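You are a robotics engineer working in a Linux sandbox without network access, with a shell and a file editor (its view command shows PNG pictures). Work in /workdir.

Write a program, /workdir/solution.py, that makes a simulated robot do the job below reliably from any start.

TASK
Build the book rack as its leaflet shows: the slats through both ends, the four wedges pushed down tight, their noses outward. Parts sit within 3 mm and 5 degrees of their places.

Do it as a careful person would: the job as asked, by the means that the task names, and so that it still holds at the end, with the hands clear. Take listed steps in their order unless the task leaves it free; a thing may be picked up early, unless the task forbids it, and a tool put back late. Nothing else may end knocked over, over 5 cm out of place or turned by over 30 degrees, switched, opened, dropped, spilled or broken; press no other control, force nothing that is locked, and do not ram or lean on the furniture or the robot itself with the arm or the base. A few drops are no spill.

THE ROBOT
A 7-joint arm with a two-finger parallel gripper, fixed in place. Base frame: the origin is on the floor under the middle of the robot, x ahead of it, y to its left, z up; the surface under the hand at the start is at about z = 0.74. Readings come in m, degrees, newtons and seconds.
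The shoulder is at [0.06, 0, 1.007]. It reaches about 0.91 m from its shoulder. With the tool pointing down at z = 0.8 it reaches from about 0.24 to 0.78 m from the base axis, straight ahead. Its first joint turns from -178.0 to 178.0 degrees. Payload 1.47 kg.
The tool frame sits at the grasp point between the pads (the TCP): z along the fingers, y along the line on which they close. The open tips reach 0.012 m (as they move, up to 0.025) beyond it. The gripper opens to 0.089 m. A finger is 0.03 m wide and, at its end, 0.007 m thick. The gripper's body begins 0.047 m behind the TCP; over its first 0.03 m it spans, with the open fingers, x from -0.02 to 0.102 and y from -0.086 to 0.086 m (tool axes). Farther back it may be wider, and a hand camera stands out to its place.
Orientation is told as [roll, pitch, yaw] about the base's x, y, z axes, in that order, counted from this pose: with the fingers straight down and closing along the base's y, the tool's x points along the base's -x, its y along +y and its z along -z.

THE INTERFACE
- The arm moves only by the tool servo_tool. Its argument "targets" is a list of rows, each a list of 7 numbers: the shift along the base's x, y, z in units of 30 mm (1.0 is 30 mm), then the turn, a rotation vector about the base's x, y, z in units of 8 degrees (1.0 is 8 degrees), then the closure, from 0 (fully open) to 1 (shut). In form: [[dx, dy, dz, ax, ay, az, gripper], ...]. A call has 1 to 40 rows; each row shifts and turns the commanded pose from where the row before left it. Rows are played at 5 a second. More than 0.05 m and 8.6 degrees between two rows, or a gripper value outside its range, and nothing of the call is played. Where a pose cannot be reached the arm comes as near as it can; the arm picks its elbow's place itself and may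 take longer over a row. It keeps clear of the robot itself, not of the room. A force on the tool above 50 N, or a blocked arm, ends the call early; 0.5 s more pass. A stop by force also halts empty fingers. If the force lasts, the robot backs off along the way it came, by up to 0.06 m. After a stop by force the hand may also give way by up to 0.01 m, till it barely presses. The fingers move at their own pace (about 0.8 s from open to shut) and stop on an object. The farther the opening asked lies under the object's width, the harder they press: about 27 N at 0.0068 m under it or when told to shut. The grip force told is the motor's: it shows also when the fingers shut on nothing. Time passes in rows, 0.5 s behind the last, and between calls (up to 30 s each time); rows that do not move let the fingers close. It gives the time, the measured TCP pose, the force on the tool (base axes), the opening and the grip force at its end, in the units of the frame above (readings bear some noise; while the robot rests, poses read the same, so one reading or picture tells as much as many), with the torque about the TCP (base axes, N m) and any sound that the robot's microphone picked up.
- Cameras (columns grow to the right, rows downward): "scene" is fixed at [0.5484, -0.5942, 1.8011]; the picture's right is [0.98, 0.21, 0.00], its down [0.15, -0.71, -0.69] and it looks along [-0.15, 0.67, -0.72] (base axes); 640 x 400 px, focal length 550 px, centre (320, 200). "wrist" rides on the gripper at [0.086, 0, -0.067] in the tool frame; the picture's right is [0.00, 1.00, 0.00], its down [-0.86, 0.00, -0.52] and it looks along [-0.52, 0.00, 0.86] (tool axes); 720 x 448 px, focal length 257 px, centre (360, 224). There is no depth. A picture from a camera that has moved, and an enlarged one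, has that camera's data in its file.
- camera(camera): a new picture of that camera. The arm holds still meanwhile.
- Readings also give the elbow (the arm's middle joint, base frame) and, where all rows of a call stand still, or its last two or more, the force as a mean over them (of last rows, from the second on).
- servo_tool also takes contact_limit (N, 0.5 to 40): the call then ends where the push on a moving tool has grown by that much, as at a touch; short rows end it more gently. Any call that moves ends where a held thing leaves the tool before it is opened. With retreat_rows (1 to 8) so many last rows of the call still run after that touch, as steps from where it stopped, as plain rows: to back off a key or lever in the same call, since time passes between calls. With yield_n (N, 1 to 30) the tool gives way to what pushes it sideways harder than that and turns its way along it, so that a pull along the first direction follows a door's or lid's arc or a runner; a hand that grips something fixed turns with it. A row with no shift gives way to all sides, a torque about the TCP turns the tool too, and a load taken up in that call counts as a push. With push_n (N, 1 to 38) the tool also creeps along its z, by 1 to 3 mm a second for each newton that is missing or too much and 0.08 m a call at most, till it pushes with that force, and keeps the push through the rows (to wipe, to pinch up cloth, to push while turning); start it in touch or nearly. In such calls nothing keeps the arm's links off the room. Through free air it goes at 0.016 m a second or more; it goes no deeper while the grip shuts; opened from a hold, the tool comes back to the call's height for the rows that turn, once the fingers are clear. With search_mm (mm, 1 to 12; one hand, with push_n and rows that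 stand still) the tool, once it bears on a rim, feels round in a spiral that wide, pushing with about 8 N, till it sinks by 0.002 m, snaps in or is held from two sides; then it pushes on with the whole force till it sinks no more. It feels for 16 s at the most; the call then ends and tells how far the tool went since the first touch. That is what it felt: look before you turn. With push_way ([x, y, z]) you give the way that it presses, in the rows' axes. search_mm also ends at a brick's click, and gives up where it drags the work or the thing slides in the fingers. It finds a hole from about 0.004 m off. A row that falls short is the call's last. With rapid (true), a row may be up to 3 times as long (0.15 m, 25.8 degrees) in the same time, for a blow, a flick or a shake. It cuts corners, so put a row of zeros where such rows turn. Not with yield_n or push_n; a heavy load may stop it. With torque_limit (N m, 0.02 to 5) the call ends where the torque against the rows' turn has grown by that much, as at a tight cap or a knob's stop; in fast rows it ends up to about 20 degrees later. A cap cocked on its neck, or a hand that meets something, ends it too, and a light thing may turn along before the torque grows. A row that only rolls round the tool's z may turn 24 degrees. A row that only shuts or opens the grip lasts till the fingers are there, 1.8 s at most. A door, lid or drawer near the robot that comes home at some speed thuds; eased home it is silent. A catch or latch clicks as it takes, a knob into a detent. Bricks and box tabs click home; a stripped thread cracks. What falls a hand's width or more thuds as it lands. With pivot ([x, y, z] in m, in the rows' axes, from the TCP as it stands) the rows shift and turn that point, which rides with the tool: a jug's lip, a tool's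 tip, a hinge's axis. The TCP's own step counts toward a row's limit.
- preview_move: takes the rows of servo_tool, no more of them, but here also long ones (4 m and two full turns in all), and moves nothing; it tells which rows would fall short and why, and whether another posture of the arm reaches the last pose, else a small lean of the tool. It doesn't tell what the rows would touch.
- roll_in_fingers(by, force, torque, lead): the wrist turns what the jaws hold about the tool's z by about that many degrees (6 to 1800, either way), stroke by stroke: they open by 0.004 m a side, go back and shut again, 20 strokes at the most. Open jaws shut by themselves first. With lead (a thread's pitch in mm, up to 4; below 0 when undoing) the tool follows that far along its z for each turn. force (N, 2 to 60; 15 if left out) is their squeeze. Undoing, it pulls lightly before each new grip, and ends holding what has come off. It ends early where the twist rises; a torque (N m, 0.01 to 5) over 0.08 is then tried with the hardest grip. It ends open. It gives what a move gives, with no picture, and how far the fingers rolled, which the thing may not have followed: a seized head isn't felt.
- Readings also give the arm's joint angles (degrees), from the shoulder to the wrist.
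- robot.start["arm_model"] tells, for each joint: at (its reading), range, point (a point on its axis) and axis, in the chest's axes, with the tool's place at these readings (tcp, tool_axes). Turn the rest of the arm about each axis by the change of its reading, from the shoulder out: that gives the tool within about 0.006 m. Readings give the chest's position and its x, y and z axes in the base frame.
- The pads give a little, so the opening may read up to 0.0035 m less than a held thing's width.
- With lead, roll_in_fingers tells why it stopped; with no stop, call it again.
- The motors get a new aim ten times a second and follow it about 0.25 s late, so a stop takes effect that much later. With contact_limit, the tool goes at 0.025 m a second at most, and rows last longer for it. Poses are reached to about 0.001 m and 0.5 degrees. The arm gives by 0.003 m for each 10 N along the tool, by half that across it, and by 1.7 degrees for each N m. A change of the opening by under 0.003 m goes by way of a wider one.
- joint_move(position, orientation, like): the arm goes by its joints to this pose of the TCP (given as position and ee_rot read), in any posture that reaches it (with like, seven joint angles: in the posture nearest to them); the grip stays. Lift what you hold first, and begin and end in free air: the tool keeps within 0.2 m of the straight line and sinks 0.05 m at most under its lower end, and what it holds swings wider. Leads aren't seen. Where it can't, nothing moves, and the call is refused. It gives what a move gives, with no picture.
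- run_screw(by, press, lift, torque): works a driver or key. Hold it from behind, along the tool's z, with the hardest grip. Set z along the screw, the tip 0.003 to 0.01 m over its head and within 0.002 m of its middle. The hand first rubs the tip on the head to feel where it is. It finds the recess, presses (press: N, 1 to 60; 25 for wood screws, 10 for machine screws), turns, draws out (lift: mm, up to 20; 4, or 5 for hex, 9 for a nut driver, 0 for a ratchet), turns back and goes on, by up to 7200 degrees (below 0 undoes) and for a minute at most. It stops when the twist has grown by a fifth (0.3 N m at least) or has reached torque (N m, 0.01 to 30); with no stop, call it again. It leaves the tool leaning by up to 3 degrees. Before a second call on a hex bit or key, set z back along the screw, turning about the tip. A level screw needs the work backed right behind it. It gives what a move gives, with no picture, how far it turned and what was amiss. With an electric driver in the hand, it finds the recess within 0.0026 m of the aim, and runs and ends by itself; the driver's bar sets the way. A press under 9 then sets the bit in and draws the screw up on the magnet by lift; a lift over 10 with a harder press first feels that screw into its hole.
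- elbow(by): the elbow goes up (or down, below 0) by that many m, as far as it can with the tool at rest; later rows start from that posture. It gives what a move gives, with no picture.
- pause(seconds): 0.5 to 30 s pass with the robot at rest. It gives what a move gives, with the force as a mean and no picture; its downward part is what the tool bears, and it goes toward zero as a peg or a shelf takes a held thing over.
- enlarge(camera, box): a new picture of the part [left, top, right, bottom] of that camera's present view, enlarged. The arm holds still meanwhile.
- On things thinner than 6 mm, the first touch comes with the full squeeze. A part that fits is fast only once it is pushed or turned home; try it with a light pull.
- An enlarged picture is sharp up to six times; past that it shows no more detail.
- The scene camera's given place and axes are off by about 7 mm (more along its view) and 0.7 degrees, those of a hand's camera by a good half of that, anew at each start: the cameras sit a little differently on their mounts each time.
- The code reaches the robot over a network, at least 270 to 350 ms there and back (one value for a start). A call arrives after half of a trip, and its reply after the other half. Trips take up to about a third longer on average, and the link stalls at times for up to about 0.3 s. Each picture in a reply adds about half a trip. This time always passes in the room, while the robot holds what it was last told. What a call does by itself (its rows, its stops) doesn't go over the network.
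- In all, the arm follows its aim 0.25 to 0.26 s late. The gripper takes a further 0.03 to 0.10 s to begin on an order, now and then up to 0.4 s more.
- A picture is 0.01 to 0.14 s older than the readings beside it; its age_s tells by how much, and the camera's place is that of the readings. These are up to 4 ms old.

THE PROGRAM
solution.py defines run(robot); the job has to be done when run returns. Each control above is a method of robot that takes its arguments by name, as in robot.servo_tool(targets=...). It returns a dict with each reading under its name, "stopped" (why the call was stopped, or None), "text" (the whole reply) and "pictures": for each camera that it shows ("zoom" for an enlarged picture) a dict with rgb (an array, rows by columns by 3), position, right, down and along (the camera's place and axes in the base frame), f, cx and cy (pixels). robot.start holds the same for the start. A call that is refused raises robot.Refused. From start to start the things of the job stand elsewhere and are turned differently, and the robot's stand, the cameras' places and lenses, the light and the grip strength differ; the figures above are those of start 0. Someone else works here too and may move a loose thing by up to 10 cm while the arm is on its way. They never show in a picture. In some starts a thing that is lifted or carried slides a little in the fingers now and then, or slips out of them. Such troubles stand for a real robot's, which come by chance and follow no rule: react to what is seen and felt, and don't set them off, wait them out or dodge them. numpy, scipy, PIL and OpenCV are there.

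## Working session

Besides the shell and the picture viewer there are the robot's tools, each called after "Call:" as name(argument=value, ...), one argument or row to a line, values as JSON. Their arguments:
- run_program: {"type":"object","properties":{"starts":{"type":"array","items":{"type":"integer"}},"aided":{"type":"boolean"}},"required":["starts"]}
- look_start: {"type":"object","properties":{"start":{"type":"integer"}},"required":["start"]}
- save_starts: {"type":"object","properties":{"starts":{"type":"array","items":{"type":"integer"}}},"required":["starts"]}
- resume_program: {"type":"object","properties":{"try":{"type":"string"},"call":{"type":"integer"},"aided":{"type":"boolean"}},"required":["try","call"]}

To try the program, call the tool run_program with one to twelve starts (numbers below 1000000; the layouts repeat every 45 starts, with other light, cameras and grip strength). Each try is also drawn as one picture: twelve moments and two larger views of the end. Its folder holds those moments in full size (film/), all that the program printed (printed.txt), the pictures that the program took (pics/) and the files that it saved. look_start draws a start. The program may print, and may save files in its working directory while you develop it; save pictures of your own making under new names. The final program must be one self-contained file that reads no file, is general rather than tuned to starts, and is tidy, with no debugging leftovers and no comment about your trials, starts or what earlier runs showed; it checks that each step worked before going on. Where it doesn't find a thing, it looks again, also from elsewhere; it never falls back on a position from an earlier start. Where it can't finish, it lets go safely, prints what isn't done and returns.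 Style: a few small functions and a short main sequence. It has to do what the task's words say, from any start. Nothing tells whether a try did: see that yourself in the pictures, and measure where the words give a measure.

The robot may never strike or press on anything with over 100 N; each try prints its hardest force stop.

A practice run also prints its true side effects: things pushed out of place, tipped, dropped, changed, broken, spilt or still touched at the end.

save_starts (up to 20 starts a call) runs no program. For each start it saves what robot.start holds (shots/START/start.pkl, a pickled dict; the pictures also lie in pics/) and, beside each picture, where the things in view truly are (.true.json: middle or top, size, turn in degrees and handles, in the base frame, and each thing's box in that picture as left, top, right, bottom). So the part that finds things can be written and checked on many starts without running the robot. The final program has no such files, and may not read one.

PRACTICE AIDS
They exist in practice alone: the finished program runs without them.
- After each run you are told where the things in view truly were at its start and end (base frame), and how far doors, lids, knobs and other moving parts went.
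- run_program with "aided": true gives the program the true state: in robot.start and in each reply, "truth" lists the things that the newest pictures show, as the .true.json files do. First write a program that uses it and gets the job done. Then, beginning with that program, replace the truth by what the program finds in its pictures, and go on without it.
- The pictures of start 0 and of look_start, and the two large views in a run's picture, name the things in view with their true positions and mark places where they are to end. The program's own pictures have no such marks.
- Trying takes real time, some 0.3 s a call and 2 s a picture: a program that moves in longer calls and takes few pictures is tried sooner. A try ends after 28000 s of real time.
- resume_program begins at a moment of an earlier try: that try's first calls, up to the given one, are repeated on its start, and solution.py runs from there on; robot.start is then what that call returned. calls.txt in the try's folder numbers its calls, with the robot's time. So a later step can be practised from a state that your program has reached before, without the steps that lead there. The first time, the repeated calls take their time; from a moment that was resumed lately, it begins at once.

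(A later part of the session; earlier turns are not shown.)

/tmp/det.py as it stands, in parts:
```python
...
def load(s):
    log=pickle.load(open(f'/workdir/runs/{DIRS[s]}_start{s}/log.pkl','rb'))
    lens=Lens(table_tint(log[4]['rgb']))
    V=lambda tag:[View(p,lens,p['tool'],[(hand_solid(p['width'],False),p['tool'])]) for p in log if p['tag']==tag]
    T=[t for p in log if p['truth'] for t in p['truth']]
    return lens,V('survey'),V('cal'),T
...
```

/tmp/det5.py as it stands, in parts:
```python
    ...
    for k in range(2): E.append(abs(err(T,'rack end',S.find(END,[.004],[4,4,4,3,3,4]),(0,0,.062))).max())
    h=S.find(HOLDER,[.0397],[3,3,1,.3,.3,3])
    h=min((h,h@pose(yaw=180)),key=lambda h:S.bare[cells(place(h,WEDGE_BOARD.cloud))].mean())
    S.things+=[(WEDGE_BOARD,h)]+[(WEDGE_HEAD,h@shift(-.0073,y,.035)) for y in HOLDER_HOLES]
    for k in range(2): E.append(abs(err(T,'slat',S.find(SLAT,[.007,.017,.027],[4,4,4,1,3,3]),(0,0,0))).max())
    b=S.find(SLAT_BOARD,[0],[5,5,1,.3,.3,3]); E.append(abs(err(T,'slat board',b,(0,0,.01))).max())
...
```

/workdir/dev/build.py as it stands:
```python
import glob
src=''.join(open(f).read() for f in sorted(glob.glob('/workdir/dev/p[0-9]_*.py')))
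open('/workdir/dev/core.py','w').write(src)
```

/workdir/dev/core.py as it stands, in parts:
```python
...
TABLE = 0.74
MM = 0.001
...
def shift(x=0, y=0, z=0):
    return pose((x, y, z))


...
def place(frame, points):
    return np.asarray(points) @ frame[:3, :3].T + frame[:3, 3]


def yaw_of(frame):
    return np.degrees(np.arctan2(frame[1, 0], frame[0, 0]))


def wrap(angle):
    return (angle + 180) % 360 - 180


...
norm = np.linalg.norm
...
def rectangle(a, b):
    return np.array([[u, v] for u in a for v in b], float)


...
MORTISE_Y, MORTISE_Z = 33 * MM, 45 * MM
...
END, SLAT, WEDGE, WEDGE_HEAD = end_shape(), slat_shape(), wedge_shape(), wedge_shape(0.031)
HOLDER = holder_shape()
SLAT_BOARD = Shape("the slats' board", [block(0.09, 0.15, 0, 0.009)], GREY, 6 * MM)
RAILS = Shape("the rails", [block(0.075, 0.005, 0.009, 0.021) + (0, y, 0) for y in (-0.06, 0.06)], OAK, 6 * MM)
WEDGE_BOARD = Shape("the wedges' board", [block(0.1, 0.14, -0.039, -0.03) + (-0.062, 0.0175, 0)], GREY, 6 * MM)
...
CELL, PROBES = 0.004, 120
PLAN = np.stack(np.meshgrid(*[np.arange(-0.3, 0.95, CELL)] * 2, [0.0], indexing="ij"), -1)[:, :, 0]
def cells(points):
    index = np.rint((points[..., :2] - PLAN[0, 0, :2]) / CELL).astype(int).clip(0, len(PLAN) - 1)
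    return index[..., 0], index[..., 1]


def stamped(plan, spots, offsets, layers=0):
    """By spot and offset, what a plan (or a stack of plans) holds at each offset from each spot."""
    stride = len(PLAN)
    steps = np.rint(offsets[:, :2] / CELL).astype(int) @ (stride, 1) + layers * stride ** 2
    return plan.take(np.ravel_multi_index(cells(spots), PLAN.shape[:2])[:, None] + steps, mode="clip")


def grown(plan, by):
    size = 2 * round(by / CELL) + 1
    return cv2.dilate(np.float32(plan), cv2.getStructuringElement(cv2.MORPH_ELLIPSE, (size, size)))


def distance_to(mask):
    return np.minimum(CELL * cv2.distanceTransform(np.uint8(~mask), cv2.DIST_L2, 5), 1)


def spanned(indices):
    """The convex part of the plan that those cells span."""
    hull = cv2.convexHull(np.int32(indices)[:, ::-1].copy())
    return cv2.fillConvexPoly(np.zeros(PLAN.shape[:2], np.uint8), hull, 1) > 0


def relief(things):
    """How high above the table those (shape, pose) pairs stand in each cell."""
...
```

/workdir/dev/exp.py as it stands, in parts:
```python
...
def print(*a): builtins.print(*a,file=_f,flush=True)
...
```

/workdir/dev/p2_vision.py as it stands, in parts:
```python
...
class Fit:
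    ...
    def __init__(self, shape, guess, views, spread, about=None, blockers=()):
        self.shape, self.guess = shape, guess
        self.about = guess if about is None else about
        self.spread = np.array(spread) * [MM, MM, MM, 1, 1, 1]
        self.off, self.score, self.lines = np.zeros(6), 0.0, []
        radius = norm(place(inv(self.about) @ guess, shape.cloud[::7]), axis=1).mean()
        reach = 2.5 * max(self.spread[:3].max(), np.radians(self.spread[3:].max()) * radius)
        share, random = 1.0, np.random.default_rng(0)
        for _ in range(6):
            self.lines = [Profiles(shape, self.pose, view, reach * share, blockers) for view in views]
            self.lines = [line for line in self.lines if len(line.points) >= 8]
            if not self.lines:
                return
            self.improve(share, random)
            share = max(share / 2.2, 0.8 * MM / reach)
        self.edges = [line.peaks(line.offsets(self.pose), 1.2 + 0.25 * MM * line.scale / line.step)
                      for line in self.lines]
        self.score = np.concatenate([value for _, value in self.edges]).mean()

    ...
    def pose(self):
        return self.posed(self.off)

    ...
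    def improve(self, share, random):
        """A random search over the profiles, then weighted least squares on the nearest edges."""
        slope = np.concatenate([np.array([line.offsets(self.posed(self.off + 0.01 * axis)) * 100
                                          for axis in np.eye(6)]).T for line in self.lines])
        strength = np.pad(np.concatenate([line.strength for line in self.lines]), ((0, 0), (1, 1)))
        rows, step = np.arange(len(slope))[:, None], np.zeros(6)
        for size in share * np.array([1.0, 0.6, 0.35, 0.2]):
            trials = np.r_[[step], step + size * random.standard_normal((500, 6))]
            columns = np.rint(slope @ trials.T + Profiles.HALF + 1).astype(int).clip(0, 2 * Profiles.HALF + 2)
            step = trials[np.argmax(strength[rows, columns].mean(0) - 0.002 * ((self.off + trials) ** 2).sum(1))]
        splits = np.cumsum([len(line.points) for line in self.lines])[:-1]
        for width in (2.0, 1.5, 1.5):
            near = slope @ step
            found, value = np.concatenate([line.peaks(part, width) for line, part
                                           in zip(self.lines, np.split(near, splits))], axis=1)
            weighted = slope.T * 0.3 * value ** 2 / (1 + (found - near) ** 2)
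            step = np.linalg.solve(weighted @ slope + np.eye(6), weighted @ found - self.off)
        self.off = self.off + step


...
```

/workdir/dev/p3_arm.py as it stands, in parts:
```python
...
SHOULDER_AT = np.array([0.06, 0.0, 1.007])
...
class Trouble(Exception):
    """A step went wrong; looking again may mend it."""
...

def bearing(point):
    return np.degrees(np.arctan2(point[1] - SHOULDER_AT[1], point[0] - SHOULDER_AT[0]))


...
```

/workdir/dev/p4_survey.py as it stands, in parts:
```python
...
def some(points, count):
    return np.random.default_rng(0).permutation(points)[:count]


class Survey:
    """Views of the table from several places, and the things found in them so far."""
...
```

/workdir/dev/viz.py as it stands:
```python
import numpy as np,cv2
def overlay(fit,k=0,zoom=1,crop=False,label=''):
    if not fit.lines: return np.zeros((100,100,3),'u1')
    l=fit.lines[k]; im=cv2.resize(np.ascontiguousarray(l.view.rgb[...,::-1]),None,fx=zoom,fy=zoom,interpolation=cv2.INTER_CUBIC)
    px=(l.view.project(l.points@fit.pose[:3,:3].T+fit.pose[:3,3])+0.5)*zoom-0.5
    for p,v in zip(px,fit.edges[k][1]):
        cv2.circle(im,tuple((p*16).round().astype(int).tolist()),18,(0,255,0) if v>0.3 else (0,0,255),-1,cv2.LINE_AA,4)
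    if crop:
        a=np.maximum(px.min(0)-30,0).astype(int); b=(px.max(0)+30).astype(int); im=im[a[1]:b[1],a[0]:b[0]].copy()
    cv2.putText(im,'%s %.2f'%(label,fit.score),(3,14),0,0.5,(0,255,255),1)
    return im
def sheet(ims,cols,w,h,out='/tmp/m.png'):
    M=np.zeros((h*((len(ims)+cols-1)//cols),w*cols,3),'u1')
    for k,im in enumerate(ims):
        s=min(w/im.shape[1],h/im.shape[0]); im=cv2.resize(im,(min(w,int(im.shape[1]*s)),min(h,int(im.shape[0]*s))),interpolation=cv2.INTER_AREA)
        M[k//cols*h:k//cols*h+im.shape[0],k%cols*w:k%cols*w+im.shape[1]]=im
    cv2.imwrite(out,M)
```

```bash
cd /workdir; python3 - <<'E'
s=open('dev/p4_survey.py').read()
s=s.replace('''    return np.random.default_rng(0).permutation(points)[:count]''','''    """A choice of those points that favours the outlying ones."""
    weights = ((points - points.mean(0))[:, :2] ** 2).sum(1)
    weights += 0.3 * weights.mean()
    return np.random.default_rng(0).choice(points, count, p=weights / weights.sum())''')
open('dev/p4_survey.py','w').write(s)
E
python3 dev/build.py; sed -i 's/\[3,3,1,.3,.3,3\]/[3,6,1,.3,.3,3]/; s/\[4,4,4,1,3,3\]/[6,4,4,1,3,3]/' /tmp/det5.py;  rm -f /tmp/m.png; python3 /tmp/det5.py | sed 's/  */ /g' | cut -c1-260
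```

```text
0.66 0.71 0.61 0.72 0.71 0.66 0 [0.8 0.8 0.5 0.9 1.3] 5.0s
0.56 0.54 0.47 0.33 0.33 0.24 0.64 0.61 0.53 1 [0.9 1.9 1.3 1.6 1.4] 5.3s
0.65 0.70 0.61 0.80 0.75 0.63 2 [1.1 1.2 1.6 1.7 1. ] 5.5s
0.71 0.66 0.60 0.64 0.63 0.67 3 [1.2 1.4 1.2 1.1 0.8] 4.7s
0.65 0.68 0.56 0.74 0.73 0.66 4 [1.3 0.9 1. 0.9 0.6] 5.1s
0.59 0.59 0.53 0.68 0.70 0.61 5 [2.3 0.9 1.3 1.4 0.8] 6.0s
0.57 0.56 0.47 0.34 0.33 0.26 0.63 0.66 0.59 6 [1.8 1.7 2.9 2. 1.2] 5.6s
0.69 0.73 0.62 0.80 0.75 0.69 7 [1. 1. 1.3 1.5 1.1] 5.1s
0.53 0.53 0.48 0.32 0.35 0.24 0.64 0.65 0.55 8 [1.8 1.7 0.7 0.4 1.1] 5.6s
0.57 0.64 0.54 0.70 0.66 0.59 10 [1.1 1.3 1.2 0.9 0.7] 5.3s
0.69 0.73 0.60 0.71 0.77 0.64 12 [0.6 1.8 2.1 1.5 1.4] 5.1s
0.64 0.64 0.59 0.77 0.73 0.67 16 [0.7 0.3 1.2 2.7 1.3] 5.8s
```

```bash
cd /workdir; cat > dev/p5_plan.py <<'E'


# ---------------------------------------------------------------- where things go

def patch(x, y):
    """A lattice of points over a rectangle."""
    xs, ys = (np.linspace(low, high, int((high - low) / 0.025) + 2) for low, high in (x, y))
    return np.array([(u, v, 0) for u in xs for v in ys])


# In the rack's frame, which is the first end's with x along the slats:
FLOOR = patch((-0.05, 0.322), (-0.068, 0.068))      # what the parts pass over
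ROOM = patch((-0.165, 0.35), (-0.105, 0.105))       # what the hand passes over
STATIONS = [(x, y, heading) for x, heading in ((-0.06, 0), (0.09, 180), (0.24, 180)) for y in (-MORTISE_Y, MORTISE_Y)]
ZONE = {END: ROOM, SLAT: FLOOR}
SPARE = 0.006


def crowding(gap, wanted):
    """What a gap costs: nothing when it is as wide as wanted, and much when it is too narrow."""
    return np.clip(1 - gap / wanted, 0, 1) ** 2 + 1000 * np.clip(SPARE - gap, 0, None) / SPARE


def cheapest(spots, cost):
    """Of the poses at those spots, turned anyhow, the one that costs least; and that cost."""
    costs = np.array([cost(pose(yaw=yaw)) for yaw in range(0, 360, 6)])
    turn, spot = np.unravel_index(costs.argmin(), costs.shape)
    return pose(spots[spot] + (0, 0, TABLE), yaw=6 * turn), costs.min()


def gap_to(shape, frame):
    return distance_to(relief([(shape, frame)]) > 0)


def in_the_way(shape, frame, rack):
    return gap_to(shape, frame)[cells(place(rack, ZONE[shape]))].min() < SPARE


def choose_site(survey, ends, slats):
    """Where to stand the first end, so that there is room to build and little has to be put aside."""
    fixed, spots = survey.heights(ends + slats), PLAN[::2, ::2][survey.table[::2, ::2]]
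    spots = spots[radius(spots) < 0.72]
    floor, room, edge = distance_to(fixed > 0), distance_to(fixed > 0.08), distance_to(~survey.table)
    to_ends, to_slats = ([gap_to(shape, frame) for frame in frames] for shape, frames in ((END, ends), (SLAT, slats)))

    def cost(turn):
        def gap(plan, zone):
            return stamped(plan, spots, place(turn, zone)).min(1)

        total = crowding(gap(floor, FLOOR), 0.03) + crowding(gap(room, ROOM), 0.03) + crowding(gap(edge, FLOOR), 0.07)
        total += np.min([2 * crowding(gap(plan, ROOM), 0.03).clip(max=1) for plan in to_ends], axis=0)
        for plan, slat in zip(to_slats, slats):
            total += 2 * crowding(gap(plan, FLOOR), 0.03).clip(max=1)
            total += np.clip((0.16 - norm((spots - slat[:3, 3])[:, :2], axis=1)) / 0.05, 0, 1)
        for x, y, heading in STATIONS:
            points = spots + place(turn, (x, y, 0))
            slack = np.abs(wrap(yaw_of(turn) + heading - bearing(points)))
            total += (crowding((slack - 16) * MM, 0.025) + crowding(0.69 - radius(points), 0.06)) / 2
        return total

    site, cost = cheapest(spots, cost)
    survey.cost = cost
    if cost > 100:
        raise Trouble("there is no room to build")
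    return site


def choose_parking(survey, shape, frame, rack):
    """A level place for an end or a slat, clear of the site and of other things."""
    heights, spots = survey.heights([frame]), PLAN[::2, ::2][survey.table[::2, ::2]]
    spots = spots[(radius(spots) > 0.3) & (radius(spots) < 0.69)]
    site = grown(spanned(np.c_[cells(place(rack, ZONE[shape]))]), 0.008) > 0
    steps = (grown(heights, CELL) - heights > 0.003) | (heights > 0.014) | ~survey.table
    level, room = distance_to(steps | site), distance_to(heights > (0.015 if shape is END else 0.06))
    (left, near, bottom), (right, far, _) = shape.corners.min(0), shape.corners.max(0)
    footprint = patch((left, right), (near, far))

    def cost(turn):
        under = stamped(heights, spots, place(turn, footprint))
        return (crowding(stamped(level, spots, place(turn, footprint)).min(1), 0.025) + 1000 * (np.ptp(under, 1) > 0.003)
                + 2 * crowding(room[cells(spots)] - 0.05, 0.09) + norm((spots - frame[:3, 3])[:, :2], axis=1))

    spot, cost = cheapest(spots, cost)
    survey.cost = cost
    if cost > 100:
        raise Trouble(f"there is no room to put {shape.name} aside")
    return shift(z=heights[cells(spot[:3, 3])] - bottom) @ spot
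E
python3 - <<'E'
s=open('dev/p3_arm.py').read()
s=s.replace('''def bearing(point):
    return np.degrees(np.arctan2(point[1] - SHOULDER_AT[1], point[0] - SHOULDER_AT[0]))
''','''def bearing(points):
    return np.degrees(np.arctan2(points[..., 1] - SHOULDER_AT[1], points[..., 0] - SHOULDER_AT[0]))


def radius(points):
    return norm((points - SHOULDER_AT)[..., :2], axis=-1)
''')
open('dev/p3_arm.py','w').write(s)
s=open('dev/p2_vision.py').read()
s=s.replace("radius = norm(place","size = norm(place").replace("* radius)","* size)").replace("for size in share","for scatter in share").replace("step + size * random","step + scatter * random")
open('dev/p2_vision.py','w').write(s)
E
python3 dev/build.py; cat > /tmp/site.py <<'E'
exec(open('/tmp/det.py').read().split("if __name__")[0])
SS=pickle.load(open('/tmp/surveys.pkl','rb'))
SH={s.name:s for s in (END,SLAT,HOLDER,SLAT_BOARD,RAILS,WEDGE_BOARD)}; SH['head']=WEDGE_HEAD
ims=[]
for s,S in SS.items():
    S.things=[(SH[n],f) for n,f in S.things]; t0=time.time()
    ends=[f for sh,f in S.things if sh is END]; slats=[f for sh,f in S.things if sh is SLAT]
    H=S.heights(); im=cv2.applyColorMap(np.uint8(np.sqrt(H/.27)*255),cv2.COLORMAP_JET); im[S.air]=128
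    def draw(pts,c): cv2.polylines(im,[cv2.convexHull(np.int32(np.c_[cells(pts)][:,::-1]).copy())],True,c)
    try:
        site=choose_site(S,ends,slats); o=['%.1f %.1fs'%(S.cost,time.time()-t0)]
        draw(place(site,FLOOR),(255,255,255)); draw(place(site,ROOM),(160,160,160)); draw(place(site,END.corners),(255,0,255))
        A=min(ends,key=lambda e:gap_to(END,e)[cells(place(site,ROOM))].min())
        for sh,f in list(S.things):
            if sh in ZONE and f is not A and in_the_way(sh,f,site):
                p=choose_parking(S,sh,f,site); o+=[sh.name,'%.1f'%S.cost]; draw(place(p,sh.corners),(0,255,0))
                S.things=[(a,p if b is f else b) for a,b in S.things]
    except Trouble as e: o=[e,S.cost]
    print(s,*o); ims.append(im[:60:-1,:50:-1])
viz.sheet(ims,4,440,420)
E
rm -f /tmp/m.png; cp /tmp/site.py /tmp/site_t.py; rm /tmp/site.py; python3 /tmp/site_t.py
```

```text
0 0.1 1.4s
1 0.7 1.3s
2 0.6 1.7s
3 0.4 1.2s
4 0.3 1.4s
5 0.9 1.2s
6 1.9 1.2s
7 0.4 1.3s
8 1.0 1.0s
10 there is no room to build 795.6883
12 0.9 1.6s
16 0.6 1.6s
```

View /tmp/m.png

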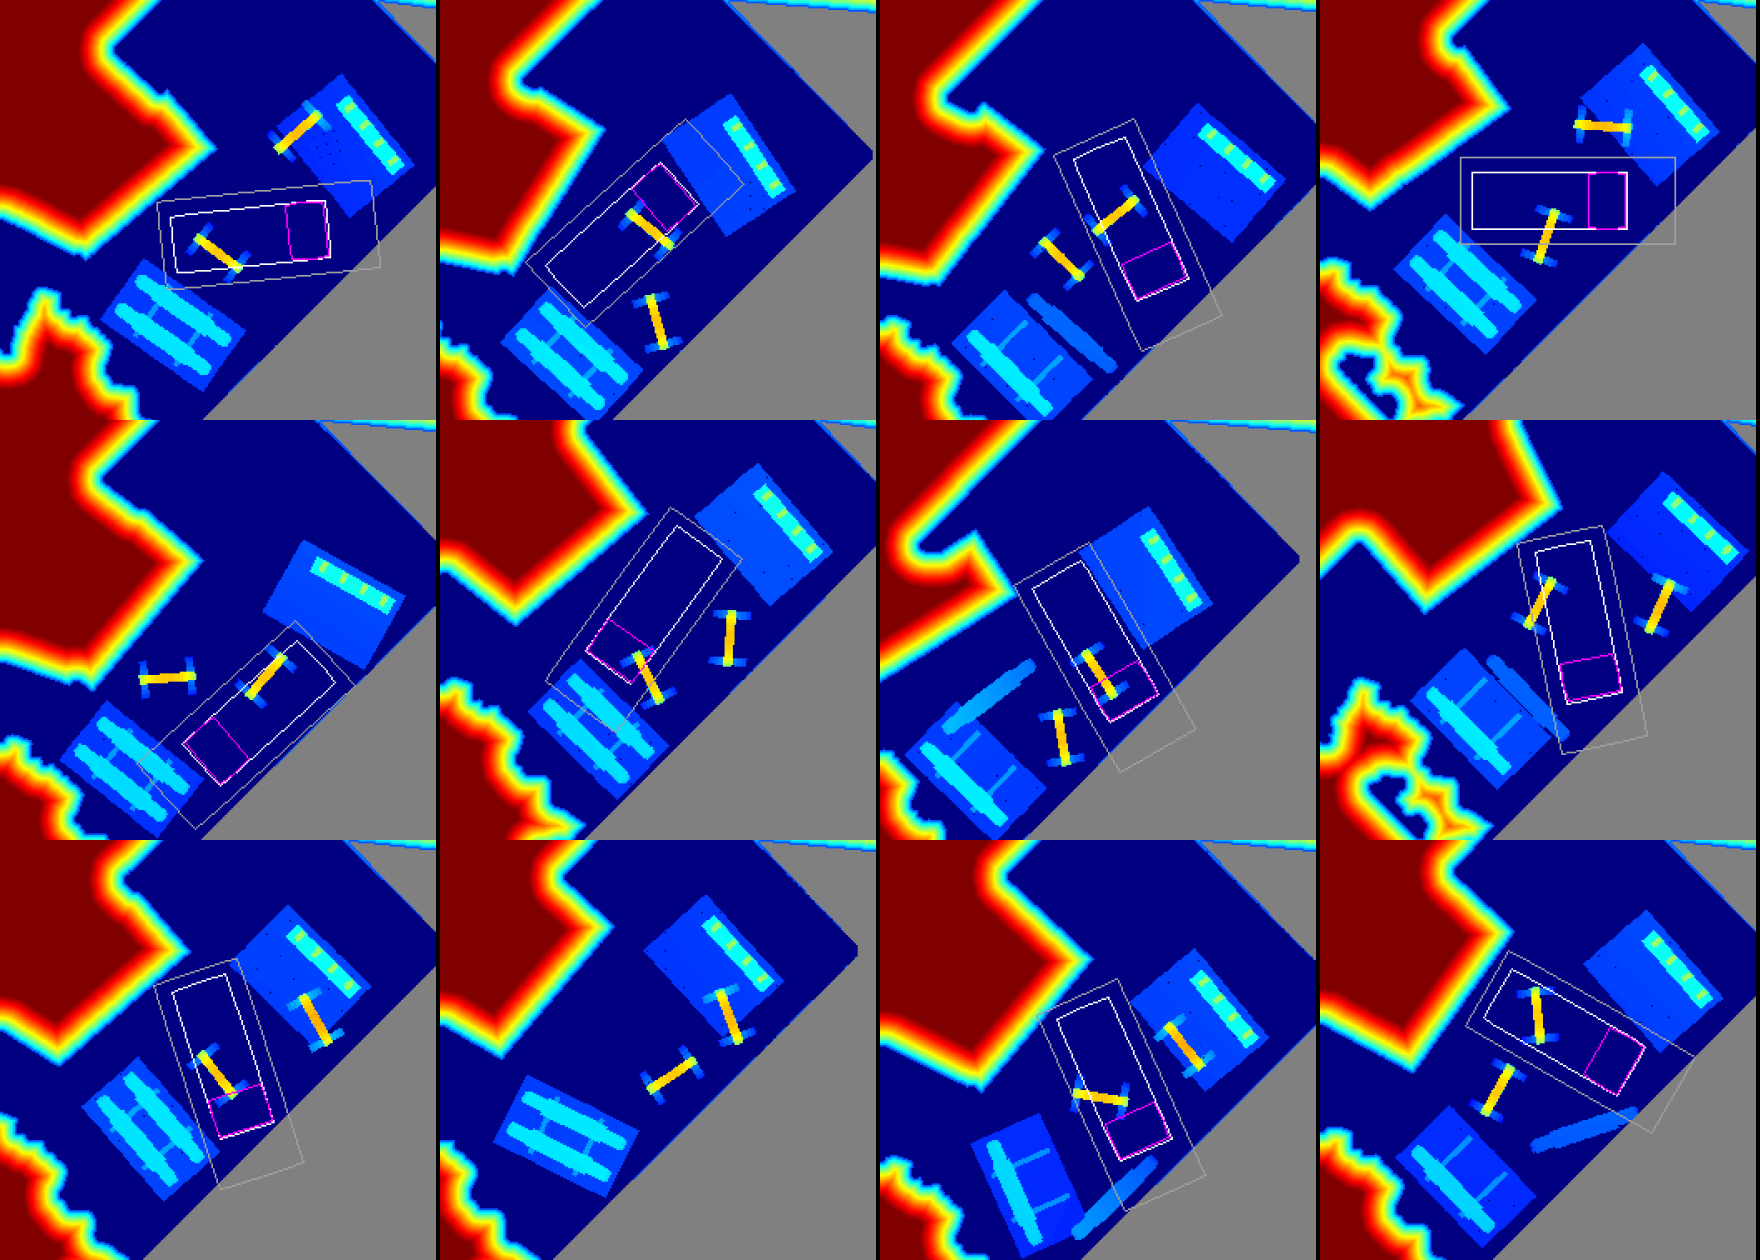

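```bash
cd /workdir; python3 - <<'E'
s=open('dev/p5_plan.py').read()
s=s.replace('''FLOOR = patch((-0.05, 0.322), (-0.068, 0.068))      # what the parts pass over
''','''FLOOR = patch((-0.05, 0.284), (-0.066, 0.066))      # what the parts stand on
PATH = patch((-0.05, 0.322), (-0.066, 0.066))       # what the parts pass over
''').replace("SLAT: FLOOR}","SLAT: PATH}").replace("((-0.06, 0), (0.09, 180), (0.24, 180))","((-0.035, 0), (0.09, 180), (0.213, 180))")
s=s.replace('''    floor, room, edge = distance_to(fixed > 0), distance_to(fixed > 0.08), distance_to(~survey.table)
''','''    needs = [(distance_to(fixed > 0), FLOOR, 0.03), (distance_to(fixed > 0.013), PATH, 0.02),
             (distance_to(fixed > 0.08), ROOM, 0.03), (distance_to(~survey.table), FLOOR, 0.07)]
''').replace("total = crowding(gap(floor, FLOOR), 0.03) + crowding(gap(room, ROOM), 0.03) + crowding(gap(edge, FLOOR), 0.07)","total = sum(crowding(gap(plan, zone), wanted) for plan, zone, wanted in needs)")
s=s.replace("gap(plan, FLOOR), 0.03).clip","gap(plan, PATH), 0.03).clip").replace("(crowding((slack - 16) * MM, 0.025) + crowding(0.69 - radius(points), 0.06)) / 2","crowding((slack - 6) * MM, 0.03) + crowding(0.71 - radius(points), 0.07)")
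open('dev/p5_plan.py','w').write(s)
E
python3 dev/build.py; rm -f /tmp/m.png; sed -i "s/o=\['%.1f %.1fs'%(S.cost,time.time()-t0)\]/P=place(site,np.array([(x,y,0) for x,y,h in STATIONS])); o=['%.1f r %.3f slack %.0f'%(S.cost,radius(P).max(),abs(wrap(yaw_of(site)+np.array(STATIONS)[:,2]-bearing(P))).min())]/" /tmp/site_t.py; python3 /tmp/site_t.py
```

```text
0 0.0 r 0.551 slack 65
1 0.2 r 0.667 slack 90
2 0.6 r 0.593 slack 25
3 0.1 r 0.653 slack 57
4 0.0 r 0.641 slack 90
5 0.4 r 0.683 slack 89
6 1.4 r 0.672 slack 23
7 0.1 r 0.664 slack 96
8 0.6 r 0.650 slack 31
10 1.5 r 0.695 slack 37
12 0.6 r 0.597 slack 70
16 0.3 r 0.649 slack 23
```

```bash
cd /workdir
grep -h -A1 "contact_limit\|search_mm" runs/020_start11/log.txt runs/026_start11/log.txt | cut -c1-420 | head -24; cut -c1-60 runs/023_start11/log.txt | head -8; grep -h "^fit" runs/020_start11/log.txt runs/026_start11/log.txt runs/019_start11/log.txt | cut -c1-80 | head -50
```

```text
t220 n6 at [ 385.3  287.9  854.  -226.1    2.1   -0.2] err [ 0.34  2.33 11.57  0.01  0.19  0.14] F [1.0, 0.3, 2.2] [0.0, 0.05, 0.03] w 0.0121 28.0 stopped in row 4: the force on the tool changed by as much as was asked; the commanded pose now lies on the row's line, as far along as the tool got {'contact_limit': 3}
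    time_s: 219.9 | position: [0.3853, 0.2879, 0.854] | ee_rot: [-0.2, 2.1, 133.9] | wrist_force: [1.0, 0.3, 2.2] | ft_torque: [0.0, 0.05, 0.03] | width: 0.0121 | gripper_force: 28.0 | joint angles: [34.6, 2.8, 7.7, 134.1, -3.6, 43.0, 91.0] | elbow: [0.109, 0.0414, 1.2967] | joints allow a turn about the tool's z of: [80.0, -260.0] | chest position: [0.0, -0.0001, 1.0069] | chest axes: [[1.0, 0.0, 0.0], [0.0, 1.0, 0.
--
t227 n3 at [ 385.1  288.   821.3 -226.5   -0.3   -0.3] err [ -0.2    0.1  -32.7    1.8    1.59  -0.4 ] F [0.3, 0.2, 0.7] [-0.05, -0.06, -0.03] w 0.0121 28.4 stopped in row 3: it sank and bears again, or is held from two sides; the commanded pose is now the measured one {'push_n': 8, 'search_mm': 2}
    time_s: 226.6 | position: [0.3851, 0.288, 0.8213] | ee_rot: [-0.3, -0.3, 133.5] | wrist_force: [0.3, 0.2, 0.7] | mean force: [-0.26, -0.62, 3.43] | ft_torque: [-0.05, -0.06, -0.03] | width: 0.0121 | gripper_force: 28.4 | joint angles: [33.6, 6.8, 7.8, 135.6, -1.0, 37.4, 88.6] | elbow: [0.1271, 0.0548, 1.2911] | joints allow a turn about the tool's z of: [90.0, -270.0] | the tool went since the first touch: [-0.00
--
t228 n8 at [ 385.2  287.9  821.2 -226.5   -0.4   -0.2] err [ 0.1  -0.1  29.9   0.    0.14  0.  ] F [-1.5, -1.3, 0.3] [-0.05, -0.01, 0.01] w 0.0121 27.7 stopped in row 2: the force on the tool changed by as much as was asked; the commanded pose now lies on the row's line, as far along as the tool got {'contact_limit': 3}
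    time_s: 228.0 | position: [0.3852, 0.2879, 0.8212] | ee_rot: [-0.2, -0.4, 133.5] | wrist_force: [-1.5, -1.3, 0.3] | ft_torque: [-0.05, -0.01, 0.01] | width: 0.0121 | gripper_force: 27.7 | joint angles: [33.6, 6.9, 7.8, 135.5, -0.9, 37.5, 88.5] | elbow: [0.1271, 0.0548, 1.2911] | joints allow a turn about the tool's z of: [90.0, -270.0] | chest position: [0.0, -0.0001, 1.0069] | chest axes: [[1.0, 0.0, 0.0], [0.0,
--
t230 n8 at [ 386.   288.7  821.5 -226.4   -0.3   -0.3] err [ 0.8   0.8  30.3  -0.   -0.14  0.1 ] F [1.2, 1.2, -0.5] [-0.03, -0.03, 0.01] w 0.0121 28.3 stopped in row 2: the force on the tool changed by as much as was asked; the commanded pose now lies on the row's line, as far along as the tool got {'contact_limit': 6}
    time_s: 229.8 | position: [0.386, 0.2887, 0.8215] | ee_rot: [-0.3, -0.3, 133.6] | wrist_force: [1.2, 1.2, -0.5] | ft_torque: [-0.03, -0.03, 0.01] | width: 0.0121 | gripper_force: 28.3 | joint angles: [33.6, 7.0, 7.8, 135.3, -1.0, 37.4, 88.5] | elbow: [0.1311, 0.0539, 1.291] | joints allow a turn about the tool's z of: [90.0, -270.0] | chest position: [0.0, -0.0001, 1.0069] | chest axes: [[1.0, 0.0, 0.0], [0.0, 1.
--
t232 n8 at [ 385.8  288.4  821.2 -226.5   -0.4   -0.2] err [-0.2  -0.3  29.7   0.    0.14 -0.1 ] F [-0.5, 0.0, -0.1] [-0.03, -0.04, -0.01] w 0.0121 27.9 stopped in row 4: the force on the tool changed by as much as was asked; the commanded pose now lies on the row's line, as far along as the tool got {'contact_limit': 10}
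    time_s: 231.9 | position: [0.3858, 0.2884, 0.8212] | ee_rot: [-0.2, -0.4, 133.5] | wrist_force: [-0.5, 0.0, -0.1] | ft_torque: [-0.03, -0.04, -0.01] | width: 0.0121 | gripper_force: 27.9 | joint angles: [33.5, 7.0, 7.8, 135.4, -0.9, 37.5, 88.5] | elbow: [0.1311, 0.0539, 1.291] | joints allow a turn about the tool's z of: [90.0, -270.0] | chest position: [0.0, -0.0001, 1.0069] | chest axes: [[1.0, 0.0, 0.0], [0.0,
--
t280 n6 at [ 433.5  333.1  845.4 -226.7    1.6   -0.4] err [-0.39  0.53  0.15  0.09  0.04 -0.06] F [-0.9, -0.5, 0.8] [0.05, 0.06, 0.03] w 0.012 27.8  {'contact_limit': 3}
wedge [ 1.21  0.44 -9.    0.03  0.09 -0.06]
--
t282 n8 at [ 433.6  332.3  839.8 -226.8    1.8   -0.4] err [-0.29 -0.27 24.55 -0.06 -0.1  -0.16] F [-0.9, 0.0, -0.4] [-0.01, 0.03, 0.0] w 0.012 27.7 stopped in row 4: the force on the tool changed by as much as was asked; the commanded pose now lies on the row's line, as far along as the tool got {'contact_limit': 3}
    time_s: 282.0 | position: [0.4336, 0.3323, 0.8398] | ee_rot: [-0.4, 1.8, 133.2] | wrist_force: [-0.9, 0.0, -0.4] | ft_torque: [-0.01, 0.03, 0.0] | width: 0.012 | gripper_force: 27.7 | joint angles: [34.6, 15.3, 8.0, 120.4, -5.5, 44.2, 92.9] | elbow: [0.1639, 0.0791, 1.2747] | joints allow a turn about the tool's z of: [90.0, -300.0] | chest position: [0.0, -0.0001, 1.0069] | chest axes: [[1.0, 0.0, 0.0], [0.0, 1.
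--
t285 n8 at [ 433.2  333.   823.4 -226.8    1.7   -0.4] err [-0.4   0.7  13.6   0.07  0.07 -0.  ] F [0.0, 0.7, 0.8] [0.03, 0.04, 0.01] w 0.012 28.1 stopped in row 6: the force on the tool changed by as much as was asked; the commanded pose now lies on the row's line, as far along as the tool got {'contact_limit': 6}
    time_s: 284.8 | position: [0.4332, 0.333, 0.8234] | ee_rot: [-0.4, 1.7, 133.2] | wrist_force: [0.0, 0.7, 0.8] | ft_torque: [0.03, 0.04, 0.01] | width: 0.012 | gripper_force: 28.1 | joint angles: [34.7, 17.1, 7.8, 121.0, -5.9, 41.8, 93.4] | elbow: [0.1665, 0.0845, 1.2724] | joints allow a turn about the tool's z of: [90.0, -300.0] | chest position: [0.0, -0.0001, 1.0069] | chest axes: [[1.0, 0.0, 0.0], [0.0, 1.0, 
--
dropped [0.4329, 0.3336, 0.833] [-0.17, -0.03, -0.18] [('sla
above [0.4326, 0.3328, 0.8566] None [('slat', [0.352, 0.42, 
push 1 [0.433, 0.3326, 0.8531] [-0.05, -0.11, 0.08] [('slat'
push 1 [0.4328, 0.3325, 0.8517] [0.21, 0.03, 0.6] [('slat', 
push 2 [0.4335, 0.3327, 0.8493] [0.12, -0.15, 1.4] [('slat',
push 2 [0.4334, 0.3325, 0.8491] [0.05, -0.06, 2.04] [('slat'
push 3 [0.4335, 0.3329, 0.8486] [-0.5, -0.66, 3.17] [('slat'
push 4 [0.4332, 0.3327, 0.8483] [-0.2, -0.38, 3.85] [('slat'
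fit 1 wedge score 0.63 off [-0.55  0.28  0.12  0.04 -0.03  0.1 ] pose [515.51  7
fit 2 held score 0.59 off [ 0.77  0.55  0.52 -0.42  2.04  0.04] pose [517.05  73
fit 3 held score 0.54 off [ 0.79  0.06  0.85  0.03  0.16 -0.01] pose [391.23 283
fit 4 end score 0.70 off [ 0.21  0.64 -0.03  0.03 -0.03  0.01] pose [387.7  333.
fit 5 tenon score 0.49 off [-0.62  0.1  -0.69 -0.02 -0.41 -0.02] pose [301.88 37
fit 6 held score 0.59 off [ 0.15 -0.    0.13  0.06  0.07  0.  ] pose [370.52 302
fit 7 tenon score 0.62 off [-1.64  0.23 -0.63 -0.01 -0.42  0.04] pose [301.27 37
fit 8 held score 0.61 off [-0.44  0.03 -0.56 -0.05 -0.05 -0.02] pose [371.07 302
fit 9 held score 0.52 off [-0.69  0.22 -0.78  0.03 -0.23  0.05] pose [371.43 303
fit 10 held score 0.51 off [-0.7   0.22 -0.79  0.01 -0.25  0.04] pose [372.27 30
fit 11 held score 0.50 off [-0.63  0.22 -0.73  0.01 -0.22  0.05] pose [372.01 30
fit 12 free score 0.73 off [ 0.98  0.56 -2.48  0.09 -0.25 -0.16] pose [371.3  30
fit 13 wedge score 0.59 off [-0.31  0.19  0.09 -0.12 -0.09  0.2 ] pose [555.61 1
fit 14 held score 0.54 off [ 0.14  1.   -0.01 -0.14  1.79  0.06] pose [558.27 10
fit 15 held score 0.57 off [0.53 0.06 0.42 0.   0.03 0.  ] pose [436.51 325.94 8
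fit 16 end score 0.68 off [-0.59  0.13 -0.1  -0.03 -0.11 -0.37] pose [388.01 332
fit 17 tenon score 0.49 off [-0.89  0.13 -0.13  0.01 -0.11  0.26] pose [350.2  4
fit 18 held score 0.62 off [0.31 0.   0.46 0.04 0.07 0.01] pose [419.76 347.46 8
fit 19 tenon score 0.67 off [-0.81  0.36 -0.35 -0.01 -0.24  0.09] pose [350.42 4
fit 20 held score 0.55 off [ 0.12  0.13  0.08 -0.11 -0.48 -0.  ] pose [419.43 34
fit 21 held score 0.48 off [-0.05  0.18 -0.02 -0.01  0.02  0.08] pose [419.71 34
fit 22 held score 0.49 off [1.   0.29 0.67 0.   0.39 0.04] pose [420.18 347.37 8
fit 23 held score 0.49 off [ 0.99  0.28  0.66 -0.02  0.37  0.04] pose [420.43 34
fit 24 free score 0.71 off [ 2.02  0.01 -3.03  0.08 -0.17 -0.12] pose [419.67 34
fit 1 B score 0.70 off [ 0.22 -0.12 -0.1   0.09 -0.02  0.14] pose [436.25 126.98
fit 2 held score 0.56 off [ 0.33  0.41 -0.21  0.38  0.04  0.03] pose [436.6  127
fit 3 held score 0.54 off [-0.1  -0.    0.3  -0.    0.1   0.19] pose [201.8  533
fit 4 slat score 0.56 off [ 1.2   0.35 -0.21  0.02 -0.58  0.39] pose [304.69 373
fit 5 slat score 0.53 off [ 0.77  0.06  0.52  0.   -0.42  0.26] pose [352.3  418
fit 6 down score 0.53 off [-0.19  0.94  0.05  0.02  0.03 -0.21] pose [224.75 505
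fit 1 slat score 0.69 off [-0.42  0.13 -0.04  0.    0.03 -0.03] pose [134.06 586
fit 2 held score 0.65 off [ 0.51  0.36 -0.11 -0.    0.08 -0.2 ] pose [266.07 362
fit 3 end score 0.70 off [ 0.63 -0.05  0.02 -0.01 -0.02  0.2 ] pose [384.59 339.
fit 4 held score 0.62 off [-0.03  0.07  0.37 -0.    0.12  0.  ] pose [298.76 376
fit 5 end score 0.69 off [-1.73  1.38 -0.   -0.02  0.01  0.3 ] pose [384.84 337.
fit 6 free score 0.70 off [-0.81  0.54 -2.3  -0.04 -1.97 -0.11] pose [298.02 377
fit 7 slat score 0.70 off [ 0.24  0.7  -0.19  0.    0.04 -0.01] pose [ 68.39 639
fit 8 held score 0.67 off [ 0.16  0.32 -0.1  -0.02  0.16  0.12] pose [363.25 456
fit 9 end score 0.70 off [-0.1   0.09  0.01 -0.   -0.   -0.01] pose [384.85 337.
fit 10 held score 0.63 off [ 0.04  0.04  0.69 -0.01 -0.1  -0.45] pose [345.33 42
fit 11 held score 0.65 off [-0.15  0.03  0.7  -0.02  0.06 -0.44] pose [348.7  41
fit 12 end score 0.70 off [-1.24  0.15 -0.02 -0.02 -0.06 -1.62] pose [388.31 333
fit 13 free score 0.70 off [-0.63 -1.73 -2.55 -0.13 -1.69  1.11] pose [348.74 41
```

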